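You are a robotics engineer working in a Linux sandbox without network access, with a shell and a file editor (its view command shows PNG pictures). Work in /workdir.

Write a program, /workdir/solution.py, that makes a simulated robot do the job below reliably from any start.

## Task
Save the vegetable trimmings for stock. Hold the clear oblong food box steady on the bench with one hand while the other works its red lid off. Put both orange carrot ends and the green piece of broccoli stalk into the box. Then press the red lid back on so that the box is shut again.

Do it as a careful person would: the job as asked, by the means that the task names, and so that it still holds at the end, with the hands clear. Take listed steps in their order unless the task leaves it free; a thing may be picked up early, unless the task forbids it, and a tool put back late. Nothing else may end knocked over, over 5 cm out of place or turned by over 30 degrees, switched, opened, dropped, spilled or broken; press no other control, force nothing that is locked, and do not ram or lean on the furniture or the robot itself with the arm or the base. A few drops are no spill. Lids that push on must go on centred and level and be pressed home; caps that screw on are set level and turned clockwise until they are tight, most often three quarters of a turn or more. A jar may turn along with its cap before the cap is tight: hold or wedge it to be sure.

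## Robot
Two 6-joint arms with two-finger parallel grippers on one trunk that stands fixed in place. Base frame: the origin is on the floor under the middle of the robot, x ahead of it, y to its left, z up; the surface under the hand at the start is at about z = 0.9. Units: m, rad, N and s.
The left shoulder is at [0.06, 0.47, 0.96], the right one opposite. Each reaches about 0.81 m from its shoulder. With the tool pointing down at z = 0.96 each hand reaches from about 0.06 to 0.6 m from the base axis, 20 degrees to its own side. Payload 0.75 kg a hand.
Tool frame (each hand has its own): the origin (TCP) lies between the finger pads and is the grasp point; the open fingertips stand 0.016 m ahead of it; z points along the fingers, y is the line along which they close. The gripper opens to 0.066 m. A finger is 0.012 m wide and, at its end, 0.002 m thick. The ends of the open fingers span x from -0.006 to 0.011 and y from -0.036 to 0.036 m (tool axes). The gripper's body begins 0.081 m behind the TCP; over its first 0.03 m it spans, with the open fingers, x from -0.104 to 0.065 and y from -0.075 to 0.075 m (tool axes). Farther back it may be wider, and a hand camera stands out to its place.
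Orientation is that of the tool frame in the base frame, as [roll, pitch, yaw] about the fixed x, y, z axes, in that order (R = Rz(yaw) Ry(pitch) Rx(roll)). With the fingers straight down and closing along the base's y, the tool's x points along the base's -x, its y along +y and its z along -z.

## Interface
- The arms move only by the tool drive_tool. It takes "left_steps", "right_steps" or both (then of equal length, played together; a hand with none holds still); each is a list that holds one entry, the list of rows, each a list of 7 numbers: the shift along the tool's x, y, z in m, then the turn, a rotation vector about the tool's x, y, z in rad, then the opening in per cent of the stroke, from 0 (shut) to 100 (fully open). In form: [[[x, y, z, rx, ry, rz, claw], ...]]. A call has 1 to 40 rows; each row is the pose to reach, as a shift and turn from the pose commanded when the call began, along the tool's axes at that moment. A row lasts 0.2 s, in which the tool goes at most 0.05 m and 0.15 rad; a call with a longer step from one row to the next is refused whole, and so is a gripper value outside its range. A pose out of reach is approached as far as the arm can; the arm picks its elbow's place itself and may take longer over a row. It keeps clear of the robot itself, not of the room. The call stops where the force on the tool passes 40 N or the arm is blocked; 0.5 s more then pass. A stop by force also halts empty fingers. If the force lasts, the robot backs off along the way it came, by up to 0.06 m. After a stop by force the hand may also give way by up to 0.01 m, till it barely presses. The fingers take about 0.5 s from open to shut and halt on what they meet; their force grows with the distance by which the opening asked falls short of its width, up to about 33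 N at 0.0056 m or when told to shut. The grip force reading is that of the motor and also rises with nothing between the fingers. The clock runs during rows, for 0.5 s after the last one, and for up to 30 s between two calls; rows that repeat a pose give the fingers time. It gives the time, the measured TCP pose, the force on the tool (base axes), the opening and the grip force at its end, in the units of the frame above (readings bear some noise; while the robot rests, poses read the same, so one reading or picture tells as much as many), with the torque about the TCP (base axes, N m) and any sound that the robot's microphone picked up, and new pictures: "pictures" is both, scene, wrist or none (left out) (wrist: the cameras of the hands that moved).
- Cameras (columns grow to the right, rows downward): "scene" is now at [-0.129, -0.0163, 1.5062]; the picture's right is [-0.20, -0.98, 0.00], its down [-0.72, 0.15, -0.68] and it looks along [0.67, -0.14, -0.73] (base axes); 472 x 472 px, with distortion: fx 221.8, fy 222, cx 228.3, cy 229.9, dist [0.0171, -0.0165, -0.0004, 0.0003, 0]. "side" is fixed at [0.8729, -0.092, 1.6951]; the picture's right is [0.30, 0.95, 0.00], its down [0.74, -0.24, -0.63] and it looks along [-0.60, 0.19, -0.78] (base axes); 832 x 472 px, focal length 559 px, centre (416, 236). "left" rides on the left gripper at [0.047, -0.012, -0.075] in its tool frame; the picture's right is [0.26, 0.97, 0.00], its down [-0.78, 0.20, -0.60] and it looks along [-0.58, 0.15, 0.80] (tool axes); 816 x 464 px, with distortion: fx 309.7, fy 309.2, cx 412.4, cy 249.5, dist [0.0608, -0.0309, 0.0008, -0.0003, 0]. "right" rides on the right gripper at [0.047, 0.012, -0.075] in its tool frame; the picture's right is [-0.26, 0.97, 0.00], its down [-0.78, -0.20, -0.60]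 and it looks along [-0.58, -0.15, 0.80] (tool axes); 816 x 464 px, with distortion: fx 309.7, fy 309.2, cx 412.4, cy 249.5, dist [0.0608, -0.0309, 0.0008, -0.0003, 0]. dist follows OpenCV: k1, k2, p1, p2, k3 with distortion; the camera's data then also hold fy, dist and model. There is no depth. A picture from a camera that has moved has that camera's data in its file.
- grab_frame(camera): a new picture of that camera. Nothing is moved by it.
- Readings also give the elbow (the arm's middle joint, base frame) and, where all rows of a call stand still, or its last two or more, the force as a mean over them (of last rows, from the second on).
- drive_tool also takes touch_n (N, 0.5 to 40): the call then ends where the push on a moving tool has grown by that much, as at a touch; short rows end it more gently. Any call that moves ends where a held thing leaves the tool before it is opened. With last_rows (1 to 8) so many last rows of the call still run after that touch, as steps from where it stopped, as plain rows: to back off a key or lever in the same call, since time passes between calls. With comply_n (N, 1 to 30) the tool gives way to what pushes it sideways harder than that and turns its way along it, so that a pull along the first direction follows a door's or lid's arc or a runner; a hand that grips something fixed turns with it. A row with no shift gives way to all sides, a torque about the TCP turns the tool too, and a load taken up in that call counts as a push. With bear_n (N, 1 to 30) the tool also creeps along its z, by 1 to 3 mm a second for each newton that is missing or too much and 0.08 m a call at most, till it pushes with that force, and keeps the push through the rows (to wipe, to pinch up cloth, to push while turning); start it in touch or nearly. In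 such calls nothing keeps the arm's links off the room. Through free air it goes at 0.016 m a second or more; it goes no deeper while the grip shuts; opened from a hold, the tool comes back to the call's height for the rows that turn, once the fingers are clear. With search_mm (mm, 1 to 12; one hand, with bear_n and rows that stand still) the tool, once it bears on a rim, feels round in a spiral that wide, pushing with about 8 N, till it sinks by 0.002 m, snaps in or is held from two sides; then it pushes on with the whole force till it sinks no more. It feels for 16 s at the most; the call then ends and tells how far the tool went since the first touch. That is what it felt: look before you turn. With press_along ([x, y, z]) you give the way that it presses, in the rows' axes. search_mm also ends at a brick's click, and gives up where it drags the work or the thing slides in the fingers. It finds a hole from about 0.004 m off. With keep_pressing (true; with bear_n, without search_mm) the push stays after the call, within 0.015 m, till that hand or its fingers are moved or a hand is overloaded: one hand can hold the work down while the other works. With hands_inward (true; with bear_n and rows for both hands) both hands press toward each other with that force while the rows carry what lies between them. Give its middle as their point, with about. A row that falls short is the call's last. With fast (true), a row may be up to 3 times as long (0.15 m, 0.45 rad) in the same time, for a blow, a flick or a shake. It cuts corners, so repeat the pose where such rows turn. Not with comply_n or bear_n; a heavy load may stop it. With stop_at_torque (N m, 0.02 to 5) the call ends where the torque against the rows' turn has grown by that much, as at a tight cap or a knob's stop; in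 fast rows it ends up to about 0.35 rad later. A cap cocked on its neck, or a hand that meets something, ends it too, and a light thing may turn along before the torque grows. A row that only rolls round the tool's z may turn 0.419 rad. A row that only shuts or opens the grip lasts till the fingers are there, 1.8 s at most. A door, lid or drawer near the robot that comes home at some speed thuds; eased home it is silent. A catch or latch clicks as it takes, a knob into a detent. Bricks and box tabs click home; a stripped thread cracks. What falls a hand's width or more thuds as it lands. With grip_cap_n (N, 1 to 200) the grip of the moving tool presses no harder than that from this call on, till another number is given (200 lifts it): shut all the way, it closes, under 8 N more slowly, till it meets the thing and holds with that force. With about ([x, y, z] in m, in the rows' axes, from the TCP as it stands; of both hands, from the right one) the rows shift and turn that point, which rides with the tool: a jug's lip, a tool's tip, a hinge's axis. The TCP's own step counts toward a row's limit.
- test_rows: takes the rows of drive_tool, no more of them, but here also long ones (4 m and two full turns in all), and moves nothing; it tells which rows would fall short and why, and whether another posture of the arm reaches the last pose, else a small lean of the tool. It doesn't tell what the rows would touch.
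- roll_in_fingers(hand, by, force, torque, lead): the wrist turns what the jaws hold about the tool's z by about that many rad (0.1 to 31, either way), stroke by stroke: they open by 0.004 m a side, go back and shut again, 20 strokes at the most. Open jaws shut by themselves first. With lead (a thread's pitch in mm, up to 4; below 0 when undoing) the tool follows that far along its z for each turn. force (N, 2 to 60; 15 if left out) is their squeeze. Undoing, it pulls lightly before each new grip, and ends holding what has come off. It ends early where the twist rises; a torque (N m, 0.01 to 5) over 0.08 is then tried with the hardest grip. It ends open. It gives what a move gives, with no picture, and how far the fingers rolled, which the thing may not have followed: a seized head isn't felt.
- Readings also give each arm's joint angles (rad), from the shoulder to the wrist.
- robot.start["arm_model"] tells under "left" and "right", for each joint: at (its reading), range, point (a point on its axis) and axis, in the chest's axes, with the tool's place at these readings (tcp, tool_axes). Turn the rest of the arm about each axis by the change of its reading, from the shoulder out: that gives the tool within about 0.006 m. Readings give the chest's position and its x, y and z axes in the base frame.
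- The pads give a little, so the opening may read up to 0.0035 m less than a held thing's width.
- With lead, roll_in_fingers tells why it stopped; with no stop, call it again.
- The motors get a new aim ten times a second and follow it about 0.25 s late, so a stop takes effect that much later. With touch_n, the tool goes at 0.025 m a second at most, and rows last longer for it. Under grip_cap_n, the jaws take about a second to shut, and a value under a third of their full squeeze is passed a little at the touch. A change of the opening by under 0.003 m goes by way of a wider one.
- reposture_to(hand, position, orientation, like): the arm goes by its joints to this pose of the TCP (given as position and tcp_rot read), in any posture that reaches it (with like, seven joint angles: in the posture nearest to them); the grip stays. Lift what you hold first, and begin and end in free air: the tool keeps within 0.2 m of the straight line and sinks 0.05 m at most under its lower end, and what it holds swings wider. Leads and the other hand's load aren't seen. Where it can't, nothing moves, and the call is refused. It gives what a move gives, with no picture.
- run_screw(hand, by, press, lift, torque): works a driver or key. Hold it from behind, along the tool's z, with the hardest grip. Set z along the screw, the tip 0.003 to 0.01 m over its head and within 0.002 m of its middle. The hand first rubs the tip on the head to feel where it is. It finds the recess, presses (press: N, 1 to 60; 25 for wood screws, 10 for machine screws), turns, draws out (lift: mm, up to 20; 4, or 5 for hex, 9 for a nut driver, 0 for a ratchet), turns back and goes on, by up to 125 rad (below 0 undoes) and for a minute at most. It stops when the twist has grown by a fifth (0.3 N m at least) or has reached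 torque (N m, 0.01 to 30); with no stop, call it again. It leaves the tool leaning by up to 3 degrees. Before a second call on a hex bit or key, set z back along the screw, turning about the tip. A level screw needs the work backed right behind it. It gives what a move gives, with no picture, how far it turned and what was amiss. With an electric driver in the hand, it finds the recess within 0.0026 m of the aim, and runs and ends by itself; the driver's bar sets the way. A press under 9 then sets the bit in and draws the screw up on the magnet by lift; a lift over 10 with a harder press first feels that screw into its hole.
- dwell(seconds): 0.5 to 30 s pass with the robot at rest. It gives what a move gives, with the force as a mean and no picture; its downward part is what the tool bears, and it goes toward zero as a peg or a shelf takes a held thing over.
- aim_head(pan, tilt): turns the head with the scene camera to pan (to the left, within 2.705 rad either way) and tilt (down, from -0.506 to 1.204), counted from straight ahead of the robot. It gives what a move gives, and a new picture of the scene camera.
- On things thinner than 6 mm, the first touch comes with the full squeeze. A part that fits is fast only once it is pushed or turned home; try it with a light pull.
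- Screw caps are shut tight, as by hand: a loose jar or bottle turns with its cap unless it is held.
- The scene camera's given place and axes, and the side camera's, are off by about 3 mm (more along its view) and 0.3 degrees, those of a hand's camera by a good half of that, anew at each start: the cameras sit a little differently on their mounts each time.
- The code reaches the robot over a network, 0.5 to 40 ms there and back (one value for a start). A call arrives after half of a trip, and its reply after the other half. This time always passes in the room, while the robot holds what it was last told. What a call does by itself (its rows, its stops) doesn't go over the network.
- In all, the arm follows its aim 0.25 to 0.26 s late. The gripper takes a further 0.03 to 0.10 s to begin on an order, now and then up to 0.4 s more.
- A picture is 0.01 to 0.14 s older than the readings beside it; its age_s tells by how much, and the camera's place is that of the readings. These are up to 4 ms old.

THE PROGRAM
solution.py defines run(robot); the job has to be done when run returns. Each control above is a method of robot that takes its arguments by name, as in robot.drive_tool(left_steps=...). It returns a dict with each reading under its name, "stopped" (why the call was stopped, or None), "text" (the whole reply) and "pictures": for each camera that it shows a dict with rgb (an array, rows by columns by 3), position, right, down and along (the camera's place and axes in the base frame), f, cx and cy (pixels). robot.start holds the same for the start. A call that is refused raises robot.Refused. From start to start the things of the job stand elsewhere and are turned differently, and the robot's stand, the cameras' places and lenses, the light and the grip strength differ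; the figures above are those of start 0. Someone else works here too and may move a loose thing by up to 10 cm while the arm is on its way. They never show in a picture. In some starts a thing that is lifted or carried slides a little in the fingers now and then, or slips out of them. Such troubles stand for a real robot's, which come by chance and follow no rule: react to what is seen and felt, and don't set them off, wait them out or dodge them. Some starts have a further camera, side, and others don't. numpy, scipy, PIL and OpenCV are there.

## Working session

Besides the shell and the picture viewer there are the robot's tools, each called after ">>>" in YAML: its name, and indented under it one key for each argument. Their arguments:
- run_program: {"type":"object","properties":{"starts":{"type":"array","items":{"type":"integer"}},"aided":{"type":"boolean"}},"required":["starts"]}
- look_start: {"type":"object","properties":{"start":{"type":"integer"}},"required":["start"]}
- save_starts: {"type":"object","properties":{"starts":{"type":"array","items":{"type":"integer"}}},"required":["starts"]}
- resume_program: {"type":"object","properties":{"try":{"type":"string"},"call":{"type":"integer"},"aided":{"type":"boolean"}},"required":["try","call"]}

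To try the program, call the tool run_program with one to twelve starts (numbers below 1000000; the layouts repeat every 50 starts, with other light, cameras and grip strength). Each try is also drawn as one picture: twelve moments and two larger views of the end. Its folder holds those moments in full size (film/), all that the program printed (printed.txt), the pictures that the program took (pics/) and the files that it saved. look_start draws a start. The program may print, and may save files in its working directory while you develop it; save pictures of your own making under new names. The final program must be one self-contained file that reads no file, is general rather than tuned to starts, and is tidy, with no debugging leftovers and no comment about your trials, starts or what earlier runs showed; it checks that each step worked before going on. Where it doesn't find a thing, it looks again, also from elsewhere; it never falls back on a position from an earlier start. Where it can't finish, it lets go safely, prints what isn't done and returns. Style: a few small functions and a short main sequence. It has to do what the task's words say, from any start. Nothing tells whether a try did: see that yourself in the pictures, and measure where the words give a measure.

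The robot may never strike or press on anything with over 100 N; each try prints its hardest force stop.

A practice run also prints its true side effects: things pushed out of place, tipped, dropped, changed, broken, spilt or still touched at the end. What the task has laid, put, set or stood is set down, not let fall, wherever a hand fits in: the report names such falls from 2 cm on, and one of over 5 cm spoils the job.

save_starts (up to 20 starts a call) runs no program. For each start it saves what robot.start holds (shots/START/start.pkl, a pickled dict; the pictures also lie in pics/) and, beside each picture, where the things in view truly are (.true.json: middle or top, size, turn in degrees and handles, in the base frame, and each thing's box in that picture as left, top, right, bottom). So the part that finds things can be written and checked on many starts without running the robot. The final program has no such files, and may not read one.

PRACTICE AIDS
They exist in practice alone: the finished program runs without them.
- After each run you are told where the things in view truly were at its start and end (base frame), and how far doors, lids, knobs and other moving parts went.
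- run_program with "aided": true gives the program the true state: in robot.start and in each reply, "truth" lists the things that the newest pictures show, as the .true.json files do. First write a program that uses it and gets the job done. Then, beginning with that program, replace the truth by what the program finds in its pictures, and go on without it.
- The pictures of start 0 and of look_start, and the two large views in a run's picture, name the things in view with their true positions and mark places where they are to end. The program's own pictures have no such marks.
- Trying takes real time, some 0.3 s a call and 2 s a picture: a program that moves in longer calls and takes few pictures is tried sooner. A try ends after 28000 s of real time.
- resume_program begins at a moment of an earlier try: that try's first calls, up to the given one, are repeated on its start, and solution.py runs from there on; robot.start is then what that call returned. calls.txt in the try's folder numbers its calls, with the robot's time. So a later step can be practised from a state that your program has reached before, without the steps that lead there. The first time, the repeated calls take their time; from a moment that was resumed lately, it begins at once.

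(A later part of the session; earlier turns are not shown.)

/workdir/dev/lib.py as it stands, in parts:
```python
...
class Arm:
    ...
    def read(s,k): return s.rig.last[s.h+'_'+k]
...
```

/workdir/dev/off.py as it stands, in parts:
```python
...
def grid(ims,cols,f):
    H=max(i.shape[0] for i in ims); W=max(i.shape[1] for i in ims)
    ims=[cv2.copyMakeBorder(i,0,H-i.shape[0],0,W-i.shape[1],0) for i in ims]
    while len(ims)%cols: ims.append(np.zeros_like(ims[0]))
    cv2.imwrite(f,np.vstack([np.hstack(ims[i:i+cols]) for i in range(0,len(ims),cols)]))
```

```bash
cd /workdir; cat dev/vis.py dev/common.py dev/off.py dev/e6.py; cat mk.sh lg.sh; python3 tab.py
```

```text
class Camera:
    """A picture with its lens and its place; R's columns are right, down, along."""
    def __init__(s,pic):
        s.rgb=pic['rgb']; s.p=np.array(pic['position'],float)
        s.R=Rot.from_matrix(np.column_stack([pic['right'],pic['down'],pic['along']])).as_matrix()
        s.K=np.array([[pic['f'],0,pic['cx']],[0,pic.get('fy',pic['f']),pic['cy']],[0,0,1.]])
        s.dist=np.array(pic.get('dist',np.zeros(5)),float)
    def pix(s,Q):
        z=np.maximum(Q[...,2],1e-3); x=Q[...,0]/z; y=Q[...,1]/z
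        k1,k2,p1,p2,k3=s.dist; r2=np.minimum(x*x+y*y,3.0); k=1+r2*(k1+r2*(k2+r2*k3))
        xd=x*k+2*p1*x*y+p2*(r2+2*x*x); yd=y*k+p1*(r2+2*y*y)+2*p2*x*y
        return np.stack([xd*s.K[0,0]+s.K[0,2],yd*s.K[1,1]+s.K[1,2]],-1)
    def project(s,P): return s.pix((np.asarray(P,float)-s.p)@s.R)
    def rays(s,uv):
        n=cv2.undistortPoints(np.asarray(uv,float).reshape(-1,1,2),s.K,s.dist).reshape(-1,2)
        return np.column_stack([n,np.ones(len(n))])@s.R.T
    def on_plane(s,uv,z):
        d=s.rays(uv); return s.p+d*((z-s.p[2])/d[:,2])[:,None]
def ring(a,b,r,z,n=8):
    out=[]
    for k,(sx,sy) in enumerate(((1,1),(-1,1),(-1,-1),(1,-1))):
        t=(k+np.linspace(0,1,n))*np.pi/2
        out.append(np.column_stack([sx*(a-r)+r*np.cos(t),sy*(b-r)+r*np.sin(t),np.full(n,z)]))
    return np.vstack(out)
LIDP=dict(a=0.085,b=0.049,r=0.029,f=0.0005,h=0.017,tw=0.025,tz=0.0263,to=0.0013)
def lid_parts(P=LIDP):
    """lid frame: origin in the middle of the top, x along its length, z up"""
    body=[ring(P['a'],P['b'],P['r'],-P['h'])]
    for t in np.radians([0,30,60,90]):
        i=P['f']*(1-np.cos(t)); body.append(ring(P['a']-i,P['b']-i,P['r']-i,-P['f']*(1-np.sin(t))))
    tabs=[np.array([[s*(P['a']+P['to']-d),y*P['tw'],z] for d in(0,0.0015) for y in(-1,1) for z in(-0.004,-P['tz'])]) for s in(1,-1)]
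    return [np.vstack(body)]+tabs
def outline(cam,parts,p,R,gap=4.):
    """model points on the silhouette, with their outward normals in the picture"""
    hulls=[]
    for P in parts:
        Q=(P@R.T+p-cam.p)@cam.R; n=Q[:,:2]/np.maximum(Q[:,2:],1e-3)
        idx=cv2.convexHull(n.astype(np.float32),returnPoints=False).ravel(); hulls.append((P[idx],n[idx]))
    pts=[];tan=[]
    for k,(P,n) in enumerate(hulls):
        for i in range(len(P)):
            j=(i+1)%len(P); L=min(np.linalg.norm(n[j]-n[i])*cam.K[0,0],1500); m=int(L/gap+0.7)
            if m==0: continue
            X=P[i]+(P[j]-P[i])*((np.arange(m)+.5)/m)[:,None]
            Q=(X@R.T+p-cam.p)@cam.R; q=Q[:,:2]/np.maximum(Q[:,2:],1e-3); ok=(Q[:,2]>0.02)&((q**2).sum(1)<2.6)
            for l,(_,o) in enumerate(hulls):
                if l!=k:
                    e=np.roll(o,-1,0)-o; e/=np.linalg.norm(e,axis=1)[:,None]+1e-12
                    d=e[None,:,0]*(q[:,None,1]-o[None,:,1])-e[None,:,1]*(q[:,None,0]-o[None,:,0])
                    ok&=d.min(1)<(0 if k==0 else -1.0/cam.K[0,0])
            pts.append(X[ok]); tan.append(np.tile(unit(P[j]-P[i]),(ok.sum(),1)))
    X=np.vstack(pts); T=np.vstack(tan)
    uv=cam.project(X@R.T+p); t=cam.project((X+1e-4*T)@R.T+p)-uv; t/=np.linalg.norm(t,axis=1)[:,None]+1e-12
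    return X,uv,np.column_stack([t[:,1],-t[:,0]])
def sample(img,uv):
    uv=uv.astype(np.float32)
    return cv2.remap(img,uv[...,0],uv[...,1],cv2.INTER_LINEAR,borderMode=cv2.BORDER_REPLICATE)
def redness(rgb):
    f=rgb.astype(np.float32); return (f[...,0]-np.maximum(f[...,1],f[...,2])*0-0.5*(f[...,1]+f[...,2]))/(f.sum(-1)+25)
def red_edges(cam,uv,nrm,reach):
    """offset along each normal to the strongest step from red to not red"""
    img=cam.rgb.astype(np.float32); s=np.arange(-reach-3,reach+3.01,0.5)
    prof=sample(img,uv[:,None]+nrm[:,None]*s[None,:,None]); red=redness(prof)
    w=5; ins=red[:,:-2*w]; out=red[:,2*w:]; c=s[w:-w]
    step=(ins-out)*(ins>0.10)*(out<0.6*ins)
    k=np.argmax(step*np.exp(-0.3*(c/reach)**2),1); i=np.arange(len(uv))
    win=prof[i[:,None],k[:,None]+np.arange(2*w+1)]
    a=win[:,:2].mean(1); b=win[:,-2:].mean(1); d=a-b
    frac=np.clip(((win-b[:,None])*d[:,None]).sum(-1)/((d*d).sum(-1)[:,None]+1e-6),0,1)
    off=c[k]+(frac.sum(1)-w-0.5)*0.5
    H,W=img.shape[:2]; e=uv+nrm*off[:,None]
    ok=(step[i,k]>0.06)&(e[:,0]>3)&(e[:,0]<W-4)&(e[:,1]>3)&(e[:,1]<H-4)
    return off,ok,b
def fit_lid(cam,p,R,sp=0.01,sr=0.06,reaches=(24,16,10,6,4,3,3),parts=None,mask=None,pivot=None,nudge=(0,0,0)):
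    parts=parts or lid_parts(); p0,R0=p.copy(),R.copy(); pivot=p0 if pivot is None else pivot
    W=np.concatenate([np.ones(3)/sp,np.ones(3)/sr]); x=np.concatenate([nudge,np.zeros(3)])
    def pose(x):
        S=cv2.Rodrigues(x[3:])[0]; return pivot+x[:3]+S@(p0-pivot),S@R0
    for reach in reaches:
        X,uv,n=outline(cam,parts,*pose(x)); off,ok,b=red_edges(cam,uv,n,reach); tgt=uv+n*off[:,None]
        if mask is not None: ok&=sample(mask,tgt[None])[0]==0
        if ok.sum()<10: return p,R,0,9,(uv,tgt,ok)
        Xo,no,to=X[ok],n[ok],tgt[ok]
        def f(x):
            p,R=pose(x); return ((cam.project(Xo@R.T+p)-to)*no).sum(1)
        for it in range(4):
            r=f(x); J=np.column_stack([(f(x+np.eye(6)[k]*1e-5)-r)/1e-5 for k in range(6)])
            w=1/(1+(r/max(reach/(4+it*2),0.6))**2)/ (2.0**2)
            x=x-np.linalg.solve(J.T@(J*w[:,None])+np.diag(W**2),J.T@(w*r)+W**2*x)
    good=np.abs(r)<1.2
    return *pose(x),int(good.sum()),float(np.sqrt(np.mean(r[good]**2))),(uv,tgt,ok,r)
def rz(d): return Rot.from_euler('z',d,degrees=True).as_matrix()
TIP=np.array([0.0025,0,0.016])
class Hand:
    """arm with a calibration: true = read + dp, dR @ read"""
    def __init__(s,arm): s.a=arm; s.dp=np.zeros(3); s.dR=np.eye(3)
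    def pose(s):
        p,R=s.a.pose(); return p+s.dp,s.dR@R
    def go(s,p,R,**kw): return s.a.go(p-s.dp,s.dR.T@R,**kw)
    def look(s):
        cam=s.a.rig.look(s.a.h); p=s.a.pose()[0]
        cam.p=p+s.dp+s.dR@(cam.p-p); cam.R=s.dR@cam.R; return cam
    def see(s,lid,sp,sr,reaches=(24,16,10,6,4,3,3)):
        cam=s.look(); tcp=s.pose()[0]; k=min(sp,0.01)
        nud=[[0,0,0]]+([d*k*sg for d in np.eye(3) for sg in(1,-1)] if sp>0.004 else [])
        p,R,n,rms,dbg=max((fit_lid(cam,*lid,sp,sr,reaches,pivot=tcp,nudge=d) for d in nud),key=lambda x:x[2])
        return p,R,n,rms,dbg
    def calibrate(s,lid,sp=0.01,sr=0.06,**kw):
        p,R,n,rms,dbg=s.see(lid,sp,sr,**kw); tcp=s.pose()[0]; S=lid[1]@R.T
        s.dp=s.dp+lid[0]+S@(tcp-p)-tcp; s.dR=S@s.dR
        log('   calib',s.a.h,(s.dp*1000).round(1),np.degrees(rotvec(s.dR)).round(1),n,len(dbg[0]),round(rms,2))
    def tip_in(s,lid):
        p,R=s.pose(); return (lid[1].T@(p+R@TIP-lid[0])*1000).round(1)
def at(lid,tip,Rl):
    """TCP pose whose fingertips are at tip (lid frame) with orientation Rl (lid frame)"""
    p,R=lid; Rt=R@Rl
    return p+R@np.array(tip)-Rt@TIP,Rt
def hold_box(L,lid,phi=38,al=18,z=-0.0615,side=1):
    # lid frame x points from the left end to the right end; side=+1: hand swung toward -y(lid) = toward the robot
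    Rl=aim(side*al,phi); fw=np.array([np.cos(np.radians(al)),side*np.sin(np.radians(al)),0])
    c=np.array([-0.0565,-side*0.005,z])-fw*0.0035
    L.go(*at(lid,c-fw*0.08+[0,0,0.14],Rl),tries=1,tag='L over')
    L.go(*at(lid,c-fw*0.06+[0,0,0.075],Rl),tries=1,tag='L near'); L.calibrate(lid)
    L.go(*at(lid,c-fw*0.04+[0,0,0.035],Rl),tries=1,tag='L low'); L.calibrate(lid,0.003,0.01,reaches=(10,6,4,3,3))
    L.go(*at(lid,c-fw*0.025,Rl),tag='L lower',step=0.008,tol=0.001); L.calibrate(lid,0.003,0.005,reaches=(10,6,4,3,3))
    L.go(*at(lid,c-fw*0.010,Rl),tag='L nearly',step=0.005,tol=0.001)
    L.go(*at(lid,c,Rl),tag='L in',step=0.004,tries=2,tol=0.001,pictures='both')
    L.a.jaws(0,4,tag='L shut',pictures='both')
import json,sys,glob,os
exec(open('/workdir/dev/lib.py').read()); exec(open('/workdir/dev/vis.py').read())
def load(f):
    pic=json.load(open(f.replace('.png','.json'))); pic['rgb']=cv2.imread(f)[...,::-1].copy(); return pic
def rz(d): return Rot.from_euler('z',d,degrees=True).as_matrix()
def draw(cam,dbg,s=1):
    im=cv2.resize(cam.rgb[...,::-1],None,fx=s,fy=s,interpolation=cv2.INTER_CUBIC)
    uv,tgt,ok=dbg[:3]
    for a,t,o in zip(uv,tgt,ok):
        cv2.circle(im,tuple(int(round(x)) for x in (a+.5)*s-.5),1,(0,255,0) if o and np.linalg.norm(a-t)<1.2 else (255,0,0),-1)
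    return im
def grid(ims,cols,f):
    H=max(i.shape[0] for i in ims); W=max(i.shape[1] for i in ims)
    ims=[cv2.copyMakeBorder(i,0,H-i.shape[0],0,W-i.shape[1],0) for i in ims]
    while len(ims)%cols: ims.append(np.zeros_like(ims[0]))
    cv2.imwrite(f,np.vstack([np.hstack(ims[i:i+cols]) for i in range(0,len(ims),cols)]))
def run(robot):
    rig=Rig(robot); L,R=Hand(rig.left),Hand(rig.right)
    c=np.array(thing(robot.start,'lid')[0]['centre']); lid=(np.array([c[0],c[1],0.968]),rz(-90))
    R.go(c+[0,-0.16,0.14],aim(0,90),tries=1)
    hold_box(L,lid)
    rig.look('side')
    if L.a.read('grip_width')<0.052: return
    Rl=aim(180,60,90)
    R.go(*at(lid,[0.11,0,0.07],Rl),tries=1,tag='R over'); R.calibrate(lid)
    R.go(*at(lid,[0.09,0,0.03],Rl),tries=1,tag='R near'); R.calibrate(lid,0.003,0.02)
    R.go(*at(lid,[0.084,0,0.003],Rl),grip=45,tag='R low'); R.calibrate(lid,0.003,0.005,reaches=(10,6,4,3,3))
    R.go(*at(lid,[0.080,0,-0.012],Rl),step=0.004,tries=1,tag='R on',pictures='both',free=False)
    R.a.jaws(0,4,tag='R shut',pictures='both')
    for i in range(10):
        R.a.shove([0,0,0.005],tag='lift',pictures='both'); rig.look('side'); log('     L F',L.a.read('ft_force'),L.a.read('grip_width'),L.a.pose()[0])
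#!/bin/bash
cat dev/lib.py dev/vis.py dev/common.py "$@" > solution.py
#!/bin/bash
d=$(ls -d runs/* | tail -${2:-1} | head -1); echo $d; grep -vE "^ +off" $d/log.txt | sed -E 's/ +/ /g' | tail -${1:-60} | cut -c1-230; tail -5 $d/printed.txt | grep -iE "error|line"
0 ['scene', 'right', 'left', 'side'] L [0.301, 0.4696, 1.1647] R [0.2765, -0.2211, 1.1696] chest [-0.0002, -0.0, 0.96] [-0.206, 0.82] [-0.129  -0.0163  1.5062]
     broccoli stalk [0.321, 0.084, 0.909] [0.045, 0.022, 0.018] -32.0 [0.9, 0.918]
     carrot end [0.446, -0.118, 0.908] [0.032, 0.032, 0.017] -151.0 [0.9, 0.917]
     carrot end [0.54, -0.091, 0.908] [0.032, 0.032, 0.017] 0.0 [0.9, 0.917]
     coffee mug [0.58, -0.431, 0.947] [0.116, 0.078, 0.095] 110.0 [0.9, 0.995]
     food box [0.36, -0.142, 0.93] [0.162, 0.09, 0.061] -90.0 [0.9, 0.961]
     lid [0.36, -0.142, 0.959] [0.17, 0.098, 0.017] -90.0 [0.951, 0.968]
     sponge [0.585, 0.298, 0.916] None None None
     worn scouring pad [0.6, 0.5, 0.905] None None None
1 ['scene', 'right', 'left', 'side'] L [0.3007, 0.4698, 1.1737] R [0.2915, -0.2998, 1.1778] chest [0.0, 0.0002, 0.96] [-0.276, 0.873] [-0.1329 -0.021   1.5021]
     broccoli stalk [0.283, -0.029, 0.909] [0.045, 0.022, 0.018] 50.0 [0.9, 0.918]
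     carrot end [0.371, 0.084, 0.908] [0.032, 0.032, 0.017] 56.0 [0.9, 0.917]
     carrot end [0.437, -0.19, 0.908] [0.032, 0.032, 0.017] 178.0 [0.9, 0.917]
     coffee mug [0.53, -0.49, 0.947] [0.116, 0.078, 0.095] 110.0 [0.9, 0.995]
     food box [0.31, -0.2, 0.93] [0.162, 0.09, 0.061] -90.0 [0.9, 0.961]
     lid [0.31, -0.2, 0.959] [0.17, 0.098, 0.017] -90.0 [0.951, 0.968]
     sponge [0.535, 0.24, 0.916] None None None
     worn scouring pad [0.55, 0.45, 0.905] None None None
2 ['scene', 'right', 'left', 'side'] L [0.3001, 0.4697, 1.1581] R [0.3243, -0.4615, 1.1486] chest [0.0001, -0.0001, 0.9601] [-0.454, 0.819] [-0.1353 -0.0349  1.5064]
     broccoli stalk [0.266, -0.058, 0.909] [0.045, 0.022, 0.018] -110.0 [0.9, 0.918]
     carrot end [0.444, -0.256, 0.908] [0.032, 0.032, 0.017] 0.0 [0.9, 0.917]
     carrot end [0.507, -0.222, 0.908] [0.032, 0.032, 0.017] -153.0 [0.9, 0.917]
     coffee mug [0.53, -0.541, 0.947] [0.116, 0.078, 0.095] 110.0 [0.9, 0.995]
     food box [0.31, -0.251, 0.93] [0.162, 0.09, 0.061] -90.0 [0.9, 0.961]
     lid [0.31, -0.251, 0.959] [0.17, 0.098, 0.017] -90.0 [0.951, 0.968]
     saucepan [0.647, -0.487, 0.949] [0.344, 0.178, 0.097] 115.0 [0.9, 0.997]
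     saucepan lid [0.682, -0.562, 1.015] [0.18, 0.18, 0.058] 115.0 [0.986, 1.045]
     sponge [0.535, 0.189, 0.916] None None None
     worn scouring pad [0.55, 0.4, 0.905] None None None
3 ['scene', 'right', 'left', 'side'] L [0.2621, 0.1254, 1.1473] R [0.2605, -0.1281, 1.1473] chest [-0.0002, 0.0, 0.9599] [-0.185, 0.869] [-0.131  -0.0142  1.5025]
     broccoli stalk [0.371, 0.127, 0.909] [0.045, 0.022, 0.018] 137.0 [0.9, 0.918]
     carrot end [0.347, 0.041, 0.908] [0.032, 0.032, 0.017] -99.0 [0.9, 0.917]
     carrot end [0.456, 0.108, 0.908] [0.032, 0.032, 0.017] 74.0 [0.9, 0.917]
     dirty plate [0.625, 0.091, 0.912] [0.27, 0.266, 0.025] -90.0 [0.9, 0.925]
     food box [0.31, -0.129, 0.93] [0.162, 0.09, 0.061] -90.0 [0.9, 0.961]
     lid [0.31, -0.129, 0.959] [0.17, 0.098, 0.017] -90.0 [0.951, 0.968]
     sponge [0.535, 0.311, 0.916] None None None
     top drawer [0.393, 0.262, 0.741] None None None
4 ['scene', 'right', 'left', 'side'] L [0.2779, 0.0856, 1.1463] R [0.2629, -0.1232, 1.147] chest [0.0002, -0.0001, 0.9601] [-0.115, 0.988] [-0.1371 -0.008   1.4936]
     broccoli stalk [0.499, 0.1, 0.909] [0.045, 0.022, 0.018] -18.0 [0.9, 0.918]
     carrot end [0.421, 0.086, 0.908] [0.032, 0.032, 0.017] -92.0 [0.9, 0.917]
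     carrot end [0.574, -0.11, 0.908] [0.032, 0.032, 0.017] 153.0 [0.9, 0.917]
     food box [0.36, -0.124, 0.93] [0.162, 0.09, 0.061] -90.0 [0.9, 0.961]
     lid [0.36, -0.124, 0.959] [0.17, 0.098, 0.017] -90.0 [0.951, 0.968]
     sponge [0.585, 0.316, 0.916] None None None
5 ['scene', 'right', 'left', 'side'] L [0.3006, 0.4702, 1.1739] R [0.2727, -0.2267, 1.1776] chest [0.0001, -0.0001, 0.9601] [-0.262, 0.771] [-0.1279 -0.0212  1.5102]
     broccoli stalk [0.399, 0.079, 0.909] [0.045, 0.022, 0.018] -65.0 [0.9, 0.918]
     carrot end [0.376, -0.052, 0.908] [0.032, 0.032, 0.017] 65.0 [0.9, 0.917]
     carrot end [0.476, -0.167, 0.908] [0.032, 0.032, 0.017] -33.0 [0.9, 0.917]
     coffee mug [0.53, -0.473, 0.947] [0.116, 0.078, 0.095] 110.0 [0.9, 0.995]
     food box [0.31, -0.183, 0.93] [0.162, 0.09, 0.061] -90.0 [0.9, 0.961]
     lid [0.31, -0.183, 0.959] [0.17, 0.098, 0.017] -90.0 [0.951, 0.968]
     sponge [0.535, 0.257, 0.916] None None None
     worn scouring pad [0.55, 0.45, 0.905] None None None
6 ['scene', 'right', 'left', 'side'] L [0.3005, 0.4699, 1.1579] R [0.2757, -0.2227, 1.148] chest [0.0, 0.0002, 0.96] [-0.415, 1.051] [-0.1462 -0.0268  1.4894]
     broccoli stalk [0.397, -0.065, 0.909] [0.045, 0.022, 0.018] 52.0 [0.9, 0.918]
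     carrot end [0.481, -0.169, 0.908] [0.032, 0.032, 0.017] -54.0 [0.9, 0.917]
     carrot end [0.483, 0.038, 0.908] [0.032, 0.032, 0.017] -114.0 [0.9, 0.917]
     food box [0.36, -0.187, 0.93] [0.162, 0.09, 0.061] -90.0 [0.9, 0.961]
     lid [0.36, -0.187, 0.959] [0.17, 0.098, 0.017] -90.0 [0.951, 0.968]
     sponge [0.585, 0.253, 0.916] None None None
     worn scouring pad [0.6, 0.45, 0.905] None None None
7 ['scene', 'right', 'left', 'side'] L [0.2783, 0.0851, 1.1463] R [0.3089, -0.1735, 1.1477] chest [0.0, -0.0001, 0.96] [-0.059, 0.668] [-0.121  -0.0051  1.5188]
     broccoli stalk [0.476, 0.1, 0.909] [0.045, 0.022, 0.018] -82.0 [0.9, 0.918]
< truncated lines 228-288 >
....025] -90.0 [0.9, 0.925]
     food box [0.31, -0.084, 0.93] [0.162, 0.09, 0.061] -90.0 [0.9, 0.961]
     lid [0.31, -0.084, 0.959] [0.17, 0.098, 0.017] -90.0 [0.951, 0.968]
     sponge [0.535, 0.356, 0.916] None None None
15 ['scene', 'right', 'left', 'side'] L [0.2805, 0.0756, 1.1466] R [0.2813, -0.215, 1.1479] chest [0.0003, 0.0, 0.96] [-0.014, 0.607] [-1.1880e-01 -1.3000e-03  1.5242e+00]
     broccoli stalk [0.419, 0.11, 0.909] [0.045, 0.022, 0.018] 136.0 [0.9, 0.918]
     carrot end [0.497, 0.066, 0.908] [0.032, 0.032, 0.017] -43.0 [0.9, 0.917]
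     carrot end [0.499, -0.104, 0.908] [0.032, 0.032, 0.017] -153.0 [0.9, 0.917]
     food box [0.41, -0.176, 0.93] [0.162, 0.09, 0.061] -90.0 [0.9, 0.961]
     lid [0.41, -0.176, 0.959] [0.17, 0.098, 0.017] -90.0 [0.951, 0.968]
16 ['scene', 'right', 'left', 'side'] L [0.2788, 0.0815, 1.147] R [0.2611, -0.1269, 1.1476] chest [-0.0001, 0.0002, 0.9602] [-0.007, 0.929] [-1.3310e-01 -5.0000e-04  1.4979e+00]
     broccoli stalk [0.292, 0.128, 0.909] [0.045, 0.022, 0.018] 31.0 [0.9, 0.918]
     carrot end [0.456, 0.05, 0.908] [0.032, 0.032, 0.017] 12.0 [0.9, 0.917]
     carrot end [0.527, -0.05, 0.908] [0.032, 0.032, 0.017] -134.0 [0.9, 0.917]
     coffee mug [0.53, -0.38, 0.947] [0.116, 0.078, 0.095] 110.0 [0.9, 0.995]
     dirty plate [0.625, 0.13, 0.912] [0.27, 0.266, 0.025] -90.0 [0.9, 0.925]
     food box [0.31, -0.09, 0.93] [0.162, 0.09, 0.061] -90.0 [0.9, 0.961]
     lid [0.31, -0.09, 0.959] [0.17, 0.098, 0.017] -90.0 [0.951, 0.968]
     sponge [0.535, 0.35, 0.916] None None None
17 ['scene', 'right', 'left', 'side'] L [0.3004, 0.4704, 1.1582] R [0.2813, -0.3101, 1.148] chest [0.0001, 0.0, 0.96] [-0.159, 0.787] [-0.1268 -0.0128  1.5089]
     broccoli stalk [0.399, -0.094, 0.909] [0.045, 0.022, 0.018] 72.0 [0.9, 0.918]
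     carrot end [0.424, -0.216, 0.908] [0.032, 0.032, 0.017] -136.0 [0.9, 0.917]
     carrot end [0.426, 0.047, 0.908] [0.032, 0.032, 0.017] 49.0 [0.9, 0.917]
     coffee mug [0.53, -0.485, 0.947] [0.116, 0.078, 0.095] 110.0 [0.9, 0.995]
     food box [0.31, -0.195, 0.93] [0.162, 0.09, 0.061] -90.0 [0.9, 0.961]
     lid [0.31, -0.195, 0.959] [0.17, 0.098, 0.017] -90.0 [0.951, 0.968]
     sponge [0.535, 0.245, 0.916] None None None
     worn scouring pad [0.55, 0.45, 0.905] None None None
18 ['scene', 'right', 'left', 'side'] L [0.3005, 0.4696, 1.1583] R [0.3039, -0.2882, 1.1481] chest [-0.0001, -0.0001, 0.96] [-0.195, 1.004] [-0.1389 -0.0135  1.4926]
     broccoli stalk [0.309, -0.019, 0.909] [0.045, 0.022, 0.018] 1.0 [0.9, 0.918]
     carrot end [0.399, -0.06, 0.908] [0.032, 0.032, 0.017] 103.0 [0.9, 0.917]
     carrot end [0.439, -0.155, 0.908] [0.032, 0.032, 0.017] 133.0 [0.9, 0.917]
     coffee mug [0.53, -0.472, 0.947] [0.116, 0.078, 0.095] 110.0 [0.9, 0.995]
     food box [0.31, -0.182, 0.93] [0.162, 0.09, 0.061] -90.0 [0.9, 0.961]
     lid [0.31, -0.182, 0.959] [0.17, 0.098, 0.017] -90.0 [0.951, 0.968]
     sponge [0.535, 0.258, 0.916] None None None
     worn scouring pad [0.55, 0.45, 0.905] None None None
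19 ['scene', 'right', 'left', 'side'] L [0.3002, 0.4704, 1.1582] R [0.3121, -0.2792, 1.1481] chest [0.0, 0.0001, 0.9599] [-0.3, 1.002] [-0.1405 -0.0205  1.4926]
     broccoli stalk [0.288, 0.075, 0.909] [0.045, 0.022, 0.018] 68.0 [0.9, 0.918]
     carrot end [0.42, 0.027, 0.908] [0.032, 0.032, 0.017] -162.0 [0.9, 0.917]
     carrot end [0.477, -0.189, 0.908] [0.032, 0.032, 0.017] 64.0 [0.9, 0.917]
     coffee mug [0.53, -0.486, 0.947] [0.116, 0.078, 0.095] 110.0 [0.9, 0.995]
     food box [0.31, -0.196, 0.93] [0.162, 0.09, 0.061] -90.0 [0.9, 0.961]
     lid [0.31, -0.196, 0.959] [0.17, 0.098, 0.017] -90.0 [0.951, 0.968]
     sponge [0.535, 0.244, 0.916] None None None
     worn scouring pad [0.55, 0.45, 0.905] None None None
20 ['scene', 'right', 'left', 'side'] L [0.3004, 0.4705, 1.1575] R [0.2958, -0.1943, 1.1482] chest [-0.0001, -0.0002, 0.96] [-0.019, 0.707] [-0.1223 -0.0016  1.5155]
     broccoli stalk [0.383, 0.161, 0.909] [0.045, 0.022, 0.018] -160.0 [0.9, 0.918]
     carrot end [0.391, 0.017, 0.908] [0.032, 0.032, 0.017] 112.0 [0.9, 0.917]
     carrot end [0.447, -0.168, 0.908] [0.032, 0.032, 0.017] 124.0 [0.9, 0.917]
     coffee mug [0.53, -0.407, 0.947] [0.116, 0.078, 0.095] 110.0 [0.9, 0.995]
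     food box [0.31, -0.117, 0.93] [0.162, 0.09, 0.061] -90.0 [0.9, 0.961]
     lid [0.31, -0.117, 0.959] [0.17, 0.098, 0.017] -90.0 [0.951, 0.968]
     sponge [0.535, 0.323, 0.916] None None None
     worn scouring pad [0.55, 0.5, 0.905] None None None
21 ['scene', 'right', 'left', 'side'] L [0.279, 0.0816, 1.1465] R [0.3091, -0.1736, 1.1477] chest [0.0001, -0.0002, 0.9599] [-0.206, 1.012] [-0.1395 -0.0141  1.492 ]
     broccoli stalk [0.419, 0.132, 0.909] [0.045, 0.022, 0.018] 45.0 [0.9, 0.918]
     carrot end [0.354, 0.111, 0.908] [0.032, 0.032, 0.017] 27.0 [0.9, 0.917]
     carrot end [0.414, -0.161, 0.908] [0.032, 0.032, 0.017] 22.0 [0.9, 0.917]
     coffee mug [0.53, -0.419, 0.947] [0.116, 0.078, 0.095] 110.0 [0.9, 0.995]
     dirty plate [0.625, 0.091, 0.912] [0.27, 0.266, 0.025] -90.0 [0.9, 0.925]
     food box [0.31, -0.129, 0.93] [0.162, 0.09, 0.061] -90.0 [0.9, 0.961]
     lid [0.31, -0.129, 0.959] [0.17, 0.098, 0.017] -90.0 [0.951, 0.968]
     sponge [0.535, 0.311, 0.916] None None None
22 ['scene', 'right', 'left', 'side'] L [0.3005, 0.4699, 1.1577] R [0.283, -0.2134, 1.1479] chest [0.0001, -0.0, 0.96] [-0.393, 0.843] [-0.1344 -0.03    1.5044]
     broccoli stalk [0.271, 0.048, 0.909] [0.045, 0.022, 0.018] -125.0 [0.9, 0.918]
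     carrot end [0.4, -0.019, 0.908] [0.032, 0.032, 0.017] 118.0 [0.9, 0.917]
     carrot end [0.498, -0.132, 0.908] [0.032, 0.032, 0.017] 149.0 [0.9, 0.917]
     coffee mug [0.53, -0.471, 0.947] [0.116, 0.078, 0.095] 110.0 [0.9, 0.995]
     food box [0.31, -0.181, 0.93] [0.162, 0.09, 0.061] -90.0 [0.9, 0.961]
     lid [0.31, -0.181, 0.959] [0.17, 0.098, 0.017] -90.0 [0.951, 0.968]
     sponge [0.535, 0.259, 0.916] None None None
     worn scouring pad [0.55, 0.45, 0.905] None None None
23 ['scene', 'right', 'left', 'side'] L [0.3007, 0.4701, 1.1702] R [0.3196, -0.4815, 1.1729] chest [-0.0002, -0.0, 0.9602] [-0.525, 0.853] [-0.1395 -0.0392  1.5035]
     broccoli stalk [0.309, -0.042, 0.909] [0.045, 0.022, 0.018] -148.0 [0.9, 0.918]
     carrot end [0.33, -0.109, 0.908] [0.032, 0.032, 0.017] 4.0 [0.9, 0.917]
     carrot end [0.408, -0.157, 0.908] [0.032, 0.032, 0.017] -157.0 [0.9, 0.917]
     coffee mug [0.53, -0.547, 0.947] [0.116, 0.078, 0.095] 110.0 [0.9, 0.995]
     food box [0.31, -0.257, 0.93] [0.162, 0.09, 0.061] -90.0 [0.9, 0.961]
     lid [0.31, -0.257, 0.959] [0.17, 0.098, 0.017] -90.0 [0.951, 0.968]
     saucepan [0.647, -0.492, 0.949] [0.344, 0.178, 0.097] 115.0 [0.9, 0.997]
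     saucepan lid [0.682, -0.567, 1.015] [0.18, 0.18, 0.058] 115.0 [0.986, 1.045]
     sponge [0.535, 0.183, 0.916] None None None
     worn scouring pad [0.55, 0.4, 0.905] None None None
24 ['scene', 'right', 'left', 'side'] L [0.3001, 0.4698, 1.1591] R [0.3067, -0.2855, 1.1482] chest [-0.0, 0.0, 0.9601] [-0.033, 0.702] [-0.1221 -0.0028  1.516 ]
     broccoli stalk [0.268, -0.012, 0.909] [0.045, 0.022, 0.018] -111.0 [0.9, 0.918]
     carrot end [0.353, 0.066, 0.908] [0.032, 0.032, 0.017] 15.0 [0.9, 0.917]
     carrot end [0.487, -0.201, 0.908] [0.032, 0.032, 0.017] 24.0 [0.9, 0.917]
     coffee mug [0.53, -0.488, 0.947] [0.116, 0.078, 0.095] 110.0 [0.9, 0.995]
     food box [0.31, -0.198, 0.93] [0.162, 0.09, 0.061] -90.0 [0.9, 0.961]
     lid [0.31, -0.198, 0.959] [0.17, 0.098, 0.017] -90.0 [0.951, 0.968]
     sponge [0.535, 0.242, 0.916] None None None
     worn scouring pad [0.55, 0.45, 0.905] None None None
25 ['scene', 'right', 'left', 'side'] L [0.3005, 0.4703, 1.1585] R [0.2702, -0.2298, 1.1485] chest [-0.0001, -0.0, 0.96] [0.079, 1.011] [-0.1383  0.0053  1.492 ]
     broccoli stalk [0.305, 0.099, 0.909] [0.045, 0.022, 0.018] -56.0 [0.9, 0.918]
     carrot end [0.397, 0.003, 0.908] [0.032, 0.032, 0.017] -139.0 [0.9, 0.917]
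     carrot end [0.446, -0.196, 0.908] [0.032, 0.032, 0.017] -52.0 [0.9, 0.917]
     coffee mug [0.53, -0.427, 0.947] [0.116, 0.078, 0.095] 110.0 [0.9, 0.995]
     food box [0.31, -0.138, 0.93] [0.162, 0.09, 0.061] -90.0 [0.9, 0.961]
     lid [0.31, -0.138, 0.959] [0.17, 0.098, 0.017] -90.0 [0.951, 0.968]
     sponge [0.535, 0.302, 0.916] None None None
     worn scouring pad [0.55, 0.5, 0.905] None None None
26 ['scene', 'right', 'left', 'side'] L [0.3002, 0.4705, 1.158] R [0.3012, -0.2904, 1.1483] chest [-0.0001, -0.0001, 0.96] [-0.454, 0.73] [-0.1317 -0.0367  1.5138]
     broccoli stalk [0.458, -0.103, 0.909] [0.045, 0.022, 0.018] 91.0 [0.9, 0.918]
     carrot end [0.456, 0.016, 0.908] [0.032, 0.032, 0.017] 109.0 [0.9, 0.917]
     carrot end [0.522, -0.14, 0.908] [0.032, 0.032, 0.017] 30.0 [0.9, 0.917]
     coffee mug [0.53, -0.458, 0.947] [0.116, 0.078, 0.095] 110.0 [0.9, 0.995]
     food box [0.31, -0.169, 0.93] [0.162, 0.09, 0.061] -90.0 [0.9, 0.961]
     lid [0.31, -0.169, 0.959] [0.17, 0.098, 0.017] -90.0 [0.951, 0.968]
     saucepan lid [0.682, -0.479, 1.015] [0.18, 0.18, 0.058] 115.0 [0.986, 1.045]
     sponge [0.535, 0.271, 0.916] None None None
     worn scouring pad [0.55, 0.45, 0.905] None None None
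27 ['scene', 'right', 'left', 'side'] L [0.3002, 0.4704, 1.1583] R [0.2869, -0.3044, 1.1993] chest [-0.0, -0.0002, 0.9599] [-0.297, 1.0] [-0.1404 -0.0204  1.4928]
     broccoli stalk [0.277, 0.004, 0.909] [0.045, 0.022, 0.018] -35.0 [0.9, 0.918]
     carrot end [0.334, -0.081, 0.908] [0.032, 0.032, 0.017] -127.0 [0.9, 0.917]
     carrot end [0.427, -0.169, 0.908] [0.032, 0.032, 0.017] 69.0 [0.9, 0.917]
     coffee mug [0.53, -0.49, 0.947] [0.116, 0.078, 0.095] 110.0 [0.9, 0.995]
     food box [0.31, -0.2, 0.93] [0.162, 0.09, 0.061] -90.0 [0.9, 0.961]
     lid [0.31, -0.2, 0.959] [0.17, 0.098, 0.017] -90.0 [0.951, 0.968]
     sponge [0.535, 0.24, 0.916] None None None
     worn scouring pad [0.55, 0.45, 0.905] None None None
28 ['scene', 'right', 'left', 'side'] L [0.3006, 0.4695, 1.1582] R [0.2902, -0.302, 1.1481] chest [0.0001, -0.0001, 0.96] [-0.386, 0.883] [-0.1362 -0.0287  1.5012]
     broccoli stalk [0.252, -0.051, 0.909] [0.045, 0.022, 0.018] 27.0 [0.9, 0.918]
     carrot end [0.32, 0.036, 0.908] [0.032, 0.032, 0.017] -31.0 [0.9, 0.917]
     carrot end [0.357, -0.053, 0.908] [0.032, 0.032, 0.017] 108.0 [0.9, 0.917]
     coffee mug [0.53, -0.487, 0.947] [0.116, 0.078, 0.095] 110.0 [0.9, 0.995]
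     food box [0.31, -0.197, 0.93] [0.162, 0.09, 0.061] -90.0 [0.9, 0.961]
     lid [0.31, -0.197, 0.959] [0.17, 0.098, 0.017] -90.0 [0.951, 0.968]
     sponge [0.535, 0.243, 0.916] None None None
     worn scouring pad [0.55, 0.45, 0.905] None None None
29 ['scene', 'right', 'left', 'side'] L [0.2745, 0.0944, 1.1469] R [0.2965, -0.1941, 1.1471] chest [0.0, -0.0, 0.96] [0.037, 0.915] [-0.1323  0.0028  1.499 ]
     broccoli stalk [0.385, 0.155, 0.909] [0.045, 0.022, 0.018] -114.0 [0.9, 0.918]
     carrot end [0.444, -0.13, 0.908] [0.032, 0.032, 0.017] -150.0 [0.9, 0.917]
     carrot end [0.448, 0.094, 0.908] [0.032, 0.032, 0.017] -178.0 [0.9, 0.917]
     coffee mug [0.58, -0.429, 0.947] [0.116, 0.078, 0.095] 110.0 [0.9, 0.995]
     food box [0.36, -0.139, 0.93] [0.162, 0.09, 0.061] -90.0 [0.9, 0.961]
     lid [0.36, -0.139, 0.959] [0.17, 0.098, 0.017] -90.0 [0.951, 0.968]
     sponge [0.585, 0.301, 0.916] None None None
30 ['scene', 'right', 'left', 'side'] L [0.3006, 0.4697, 1.1741] R [0.3011, -0.1872, 1.1755] chest [-0.0001, 0.0001, 0.9601] [-0.243, 0.831] [-0.1301 -0.0189  1.5053]
     broccoli stalk [0.273, 0.072, 0.909] [0.045, 0.022, 0.018] 71.0 [0.9, 0.918]
     carrot end [0.402, 0.057, 0.908] [0.032, 0.032, 0.017] -48.0 [0.9, 0.917]
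     carrot end [0.406, -0.059, 0.908] [0.032, 0.032, 0.017] 127.0 [0.9, 0.917]
     food box [0.31, -0.186, 0.93] [0.162, 0.09, 0.061] -90.0 [0.9, 0.961]
     lid [0.31, -0.186, 0.959] [0.17, 0.098, 0.017] -90.0 [0.951, 0.968]
     sponge [0.535, 0.254, 0.916] None None None
     worn scouring pad [0.55, 0.45, 0.905] None None None
31 ['scene', 'right', 'left', 'side'] L [0.3005, 0.4697, 1.158] R [0.2967, -0.1935, 1.147] chest [0.0001, 0.0001, 0.96] [-0.049, 0.691] [-0.1218 -0.0041  1.5169]
     broccoli stalk [0.347, 0.134, 0.909] [0.045, 0.022, 0.018] 86.0 [0.9, 0.918]
     carrot end [0.51, 0.052, 0.908] [0.032, 0.032, 0.017] 178.0 [0.9, 0.917]
     carrot end [0.593, -0.16, 0.908] [0.032, 0.032, 0.017] 15.0 [0.9, 0.917]
     coffee mug [0.58, -0.444, 0.947] [0.116, 0.078, 0.095] 110.0 [0.9, 0.995]
     food box [0.36, -0.154, 0.93] [0.162, 0.09, 0.061] -90.0 [0.9, 0.961]
     lid [0.36, -0.154, 0.959] [0.17, 0.098, 0.017] -90.0 [0.951, 0.968]
     sponge [0.585, 0.286, 0.916] None None None
     worn scouring pad [0.6, 0.5, 0.905] None None None
32 ['scene', 'right', 'left', 'side'] L [0.3002, 0.4706, 1.1578] R [0.2773, -0.2212, 1.1481] chest [0.0001, -0.0001, 0.9602] [-0.161, 0.908] [-0.1329 -0.012   1.4995]
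     broccoli stalk [0.259, 0.054, 0.909] [0.045, 0.022, 0.018] -124.0 [0.9, 0.918]
     carrot end [0.309, -0.019, 0.908] [0.032, 0.032, 0.017] -49.0 [0.9, 0.917]
     carrot end [0.494, -0.122, 0.908] [0.032, 0.032, 0.017] 102.0 [0.9, 0.917]
     coffee mug [0.53, -0.465, 0.947] [0.116, 0.078, 0.095] 110.0 [0.9, 0.995]
     food box [0.31, -0.175, 0.93] [0.162, 0.09, 0.061] -90.0 [0.9, 0.961]
     lid [0.31, -0.175, 0.959] [0.17, 0.098, 0.017] -90.0 [0.951, 0.968]
     sponge [0.535, 0.265, 0.916] None None None
     worn scouring pad [0.55, 0.45, 0.905] None None None
33 ['scene', 'right', 'left', 'side'] L [0.3, 0.47, 1.1576] R [0.2986, -0.1921, 1.1469] chest [0.0001, 0.0, 0.9601] [-0.148, 0.841] [-0.1292 -0.0116  1.5046]
     broccoli stalk [0.472, 0.142, 0.909] [0.045, 0.022, 0.018] -101.0 [0.9, 0.918]
     carrot end [0.357, 0.004, 0.908] [0.032, 0.032, 0.017] -6.0 [0.9, 0.917]
     carrot end [0.501, -0.097, 0.908] [0.032, 0.032, 0.017] 77.0 [0.9, 0.917]
     coffee mug [0.58, -0.426, 0.947] [0.116, 0.078, 0.095] 110.0 [0.9, 0.995]
     food box [0.36, -0.137, 0.93] [0.162, 0.09, 0.061] -90.0 [0.9, 0.961]
     lid [0.36, -0.137, 0.959] [0.17, 0.098, 0.017] -90.0 [0.951, 0.968]
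     sponge [0.585, 0.303, 0.916] None None None
     worn scouring pad [0.6, 0.45, 0.905] None None None
34 ['scene', 'right', 'left', 'side'] L [0.3005, 0.4698, 1.1583] R [0.3119, -0.2793, 1.1484] chest [-0.0, -0.0, 0.9599] [-0.262, 1.038] [-0.1421 -0.0173  1.4901]
     broccoli stalk [0.401, 0.064, 0.909] [0.045, 0.022, 0.018] -51.0 [0.9, 0.918]
     carrot end [0.458, -0.03, 0.908] [0.032, 0.032, 0.017] 45.0 [0.9, 0.917]
     carrot end [0.467, -0.157, 0.908] [0.032, 0.032, 0.017] -99.0 [0.9, 0.917]
     coffee mug [0.58, -0.485, 0.947] [0.116, 0.078, 0.095] 110.0 [0.9, 0.995]
     food box [0.36, -0.195, 0.93] [0.162, 0.09, 0.061] -90.0 [0.9, 0.961]
     lid [0.36, -0.195, 0.959] [0.17, 0.098, 0.017] -90.0 [0.951, 0.968]
     sponge [0.585, 0.245, 0.916] None None None
     worn scouring pad [0.6, 0.45, 0.905] None None None
```

View /workdir/start0/pics/000_side.png

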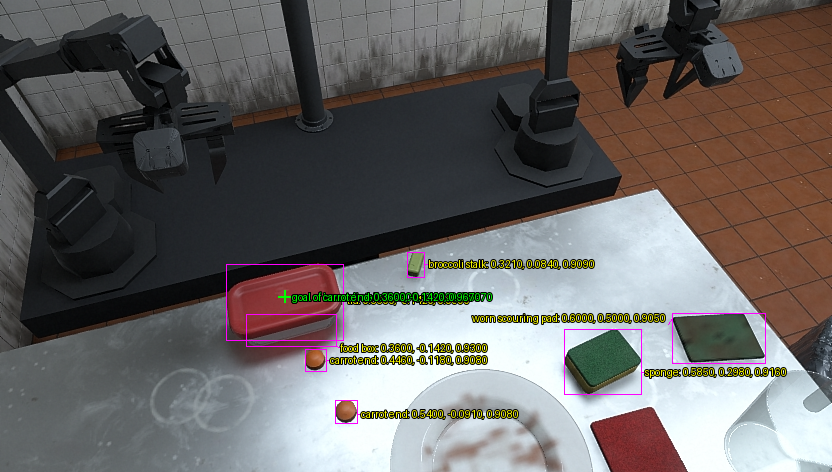

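View /workdir/start0/pics/000_right.png

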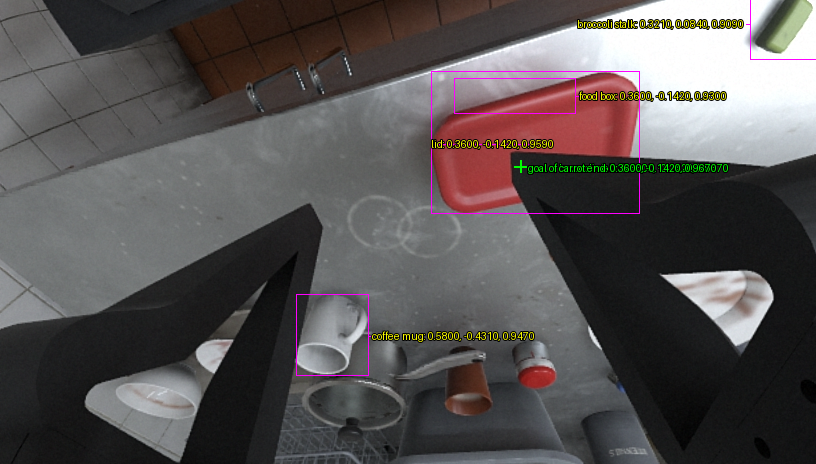

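```bash
cd /workdir; ls runs runs/008* runs/008*/pics runs/007*/pics; ./lg.sh 40; ls -t v | head -20
```

```text
runs:
003_start0
004_start0
005_start0
006_start0
007_start0
008_start0

runs/007_start0/pics:
000_left.json
000_left.png
000_right.json
000_right.png
000_scene.json
000_scene.png
000_side.json
000_side.png
005_left.json
005_left.png
008_left.json
008_left.png
013_left.json
013_left.png
014_left.json
014_left.png
014_scene.json
014_scene.png
015_left.json
015_left.png
016_left.json
016_left.png
017_left.json
017_left.png
018_left.json
018_left.png
019_left.json
019_left.png
020_left.json
020_left.png
021_left.json
021_left.png
022_left.json
022_left.png
024_left.json
024_left.png
025_left.json
025_left.png
026_left.json
026_left.png
027_left.json
027_left.png
028_left.json
028_left.png
029_left.json
029_left.png
030_left.json
030_left.png
032_left.json
032_left.png
033_left.json
033_left.png
034_left.json
034_left.png
035_left.json
035_left.png
036_left.json
036_left.png
036_scene.json
036_scene.png
037_left.json
037_left.png
038_side.json
038_side.png

runs/008_start0:
calls.txt
film
film.png
log.txt
pics
printed.txt
solution.py

runs/008_start0/pics:
000_left.json
000_left.png
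000_right.json
000_right.png
000_scene.json
000_scene.png
000_side.json
000_side.png
005_left.json
005_left.png
007_left.json
007_left.png
012_left.json
012_left.png
016_left.json
016_left.png
016_scene.json
016_scene.png
017_left.json
017_left.png
017_scene.json
017_scene.png
018_left.json
018_left.png
018_scene.json
018_scene.png
019_side.json
019_side.png
runs/008_start0
[1] right t=1.6 p=[ 0.3604 -0.3023 1.098 ] cmd-p=[ 1.8 -0. -6. ] F=[1.0, 0.2, 6.8] w=0.066 gf=0.1 
[2] L over left t=5.7 p=[0.3241 0.0062 1.0468] cmd-p=[ 2.2 -4.9 6.1] F=[-8.2, 11.8, -2.9] w=0.066 gf=0.0 
[3] L near left t=6.8 p=[ 0.3342 -0.0158 0.9936] cmd-p=[-0.4 -1.3 0.6] F=[2.6, -1.1, 5.2] w=0.066 gf=0.0 
 calib left [-2.8 5.2 -3.1] [ 1.5 -0.1 -2.8] 118 135 0.4
[5] L low left t=8.1 p=[ 0.3423 -0.0369 0.9564] cmd-p=[ 0.8 -4.5 4.7] F=[-7.5, 10.3, 3.3] w=0.066 gf=0.1 
 calib left [-3.2 1.5 -3.9] [ 1.5 -0. -2.7] 126 145 0.38
[7] L lower left t=9.7 p=[ 0.3469 -0.0489 0.9204] cmd-p=[ 1.1 -4.1 5.7] F=[-5.9, 9.6, 6.8] w=0.066 gf=0.0 
[8] L lower left t=10.4 p=[ 0.3471 -0.05 0.9216] cmd-p=[-0.9 -4.1 24.4] F=[-0.6, -1.1, -3.2] w=0.066 gf=0.1 
[9] L lower left t=11.1 p=[ 0.345 -0.0502 0.9214] cmd-p=[-1.5 -0.8 20.5] F=[7.7, -12.9, -6.2] w=0.066 gf=0.0 
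 calib left [-5.1 1.7 -3. ] [ 1.5 0. -2.7] 76 171 0.58
[11] L nearly left t=12.5 p=[ 0.3531 -0.0618 0.9227] cmd-p=[-0.8 -4.6 5.4] F=[-6.9, 12.0, 3.7] w=0.066 gf=0.1 
[12] L nearly left t=13.3 p=[ 0.352 -0.0647 0.9223] cmd-p=[-0.3 -3.9 4.6] F=[-6.8, 11.0, 3.3] w=0.066 gf=0.1 
[13] L nearly left t=14.1 p=[ 0.3536 -0.0639 0.9201] cmd-p=[ 0.5 -2.7 5.7] F=[-10.0, 11.1, 2.8] w=0.066 gf=0.0 
[14] L in left t=15.2 p=[ 0.3577 -0.0726 0.9201] cmd-p=[-2.9 -5.1 -0.4] F=[-9.4, 15.8, 8.0] w=0.066 gf=0.0 food box [0.365, -0.147, 0.93] y-91.0 t0 | lid [0.365, -0.147, 0.959] y-91.0 t0
[15] L in left t=16.0 p=[ 0.3537 -0.076 0.9213] cmd-p=[-0.5 -3.2 18.9] F=[1.0, -1.9, -1.7] w=0.066 gf=0.0 food box [0.364, -0.147, 0.93] y-91.0 t0 | lid [0.364, -0.147, 0.959] y-91.0 t0
[16] L shut left t=17.9 p=[ 0.3537 -0.0759 0.9214] cmd-p=[-0.5 -3.3 18.8] F=[-0.7, 0.2, -2.8] w=0.0 gf=25.6 food box [0.36, -0.167, 0.93] y-114.0 t0 | lid [0.36, -0.167, 0.959] y-114.0 t0
a.png
poses.pkl
b.png
```

```bash
cd /workdir; cat > t6.py <<'E'
exec(open('dev/off.py').read())
ims=[]
for f in ['shots/3/pics/000_left.png','shots/3/pics/000_right.png','shots/4/pics/000_left.png','shots/4/pics/000_right.png']:
    fs=glob.glob(os.path.dirname(f)+'/*'+f.split('_')[-1]); f=fs[0]
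    im=cv2.imread(f)[100:330,220:620]; im=(255*(im/255.)**0.6).astype(np.uint8)
    ims.append(cv2.resize(im,None,fx=2,fy=2,interpolation=cv2.INTER_CUBIC))
grid(ims,2,'v/a.png')
E
python3 t6.py; ls shots/3/pics
```

```text
000_left.json
000_left.png
000_left.true.json
000_right.json
000_right.png
000_right.true.json
000_scene.json
000_scene.png
000_scene.true.json
000_side.json
000_side.png
000_side.true.json
```

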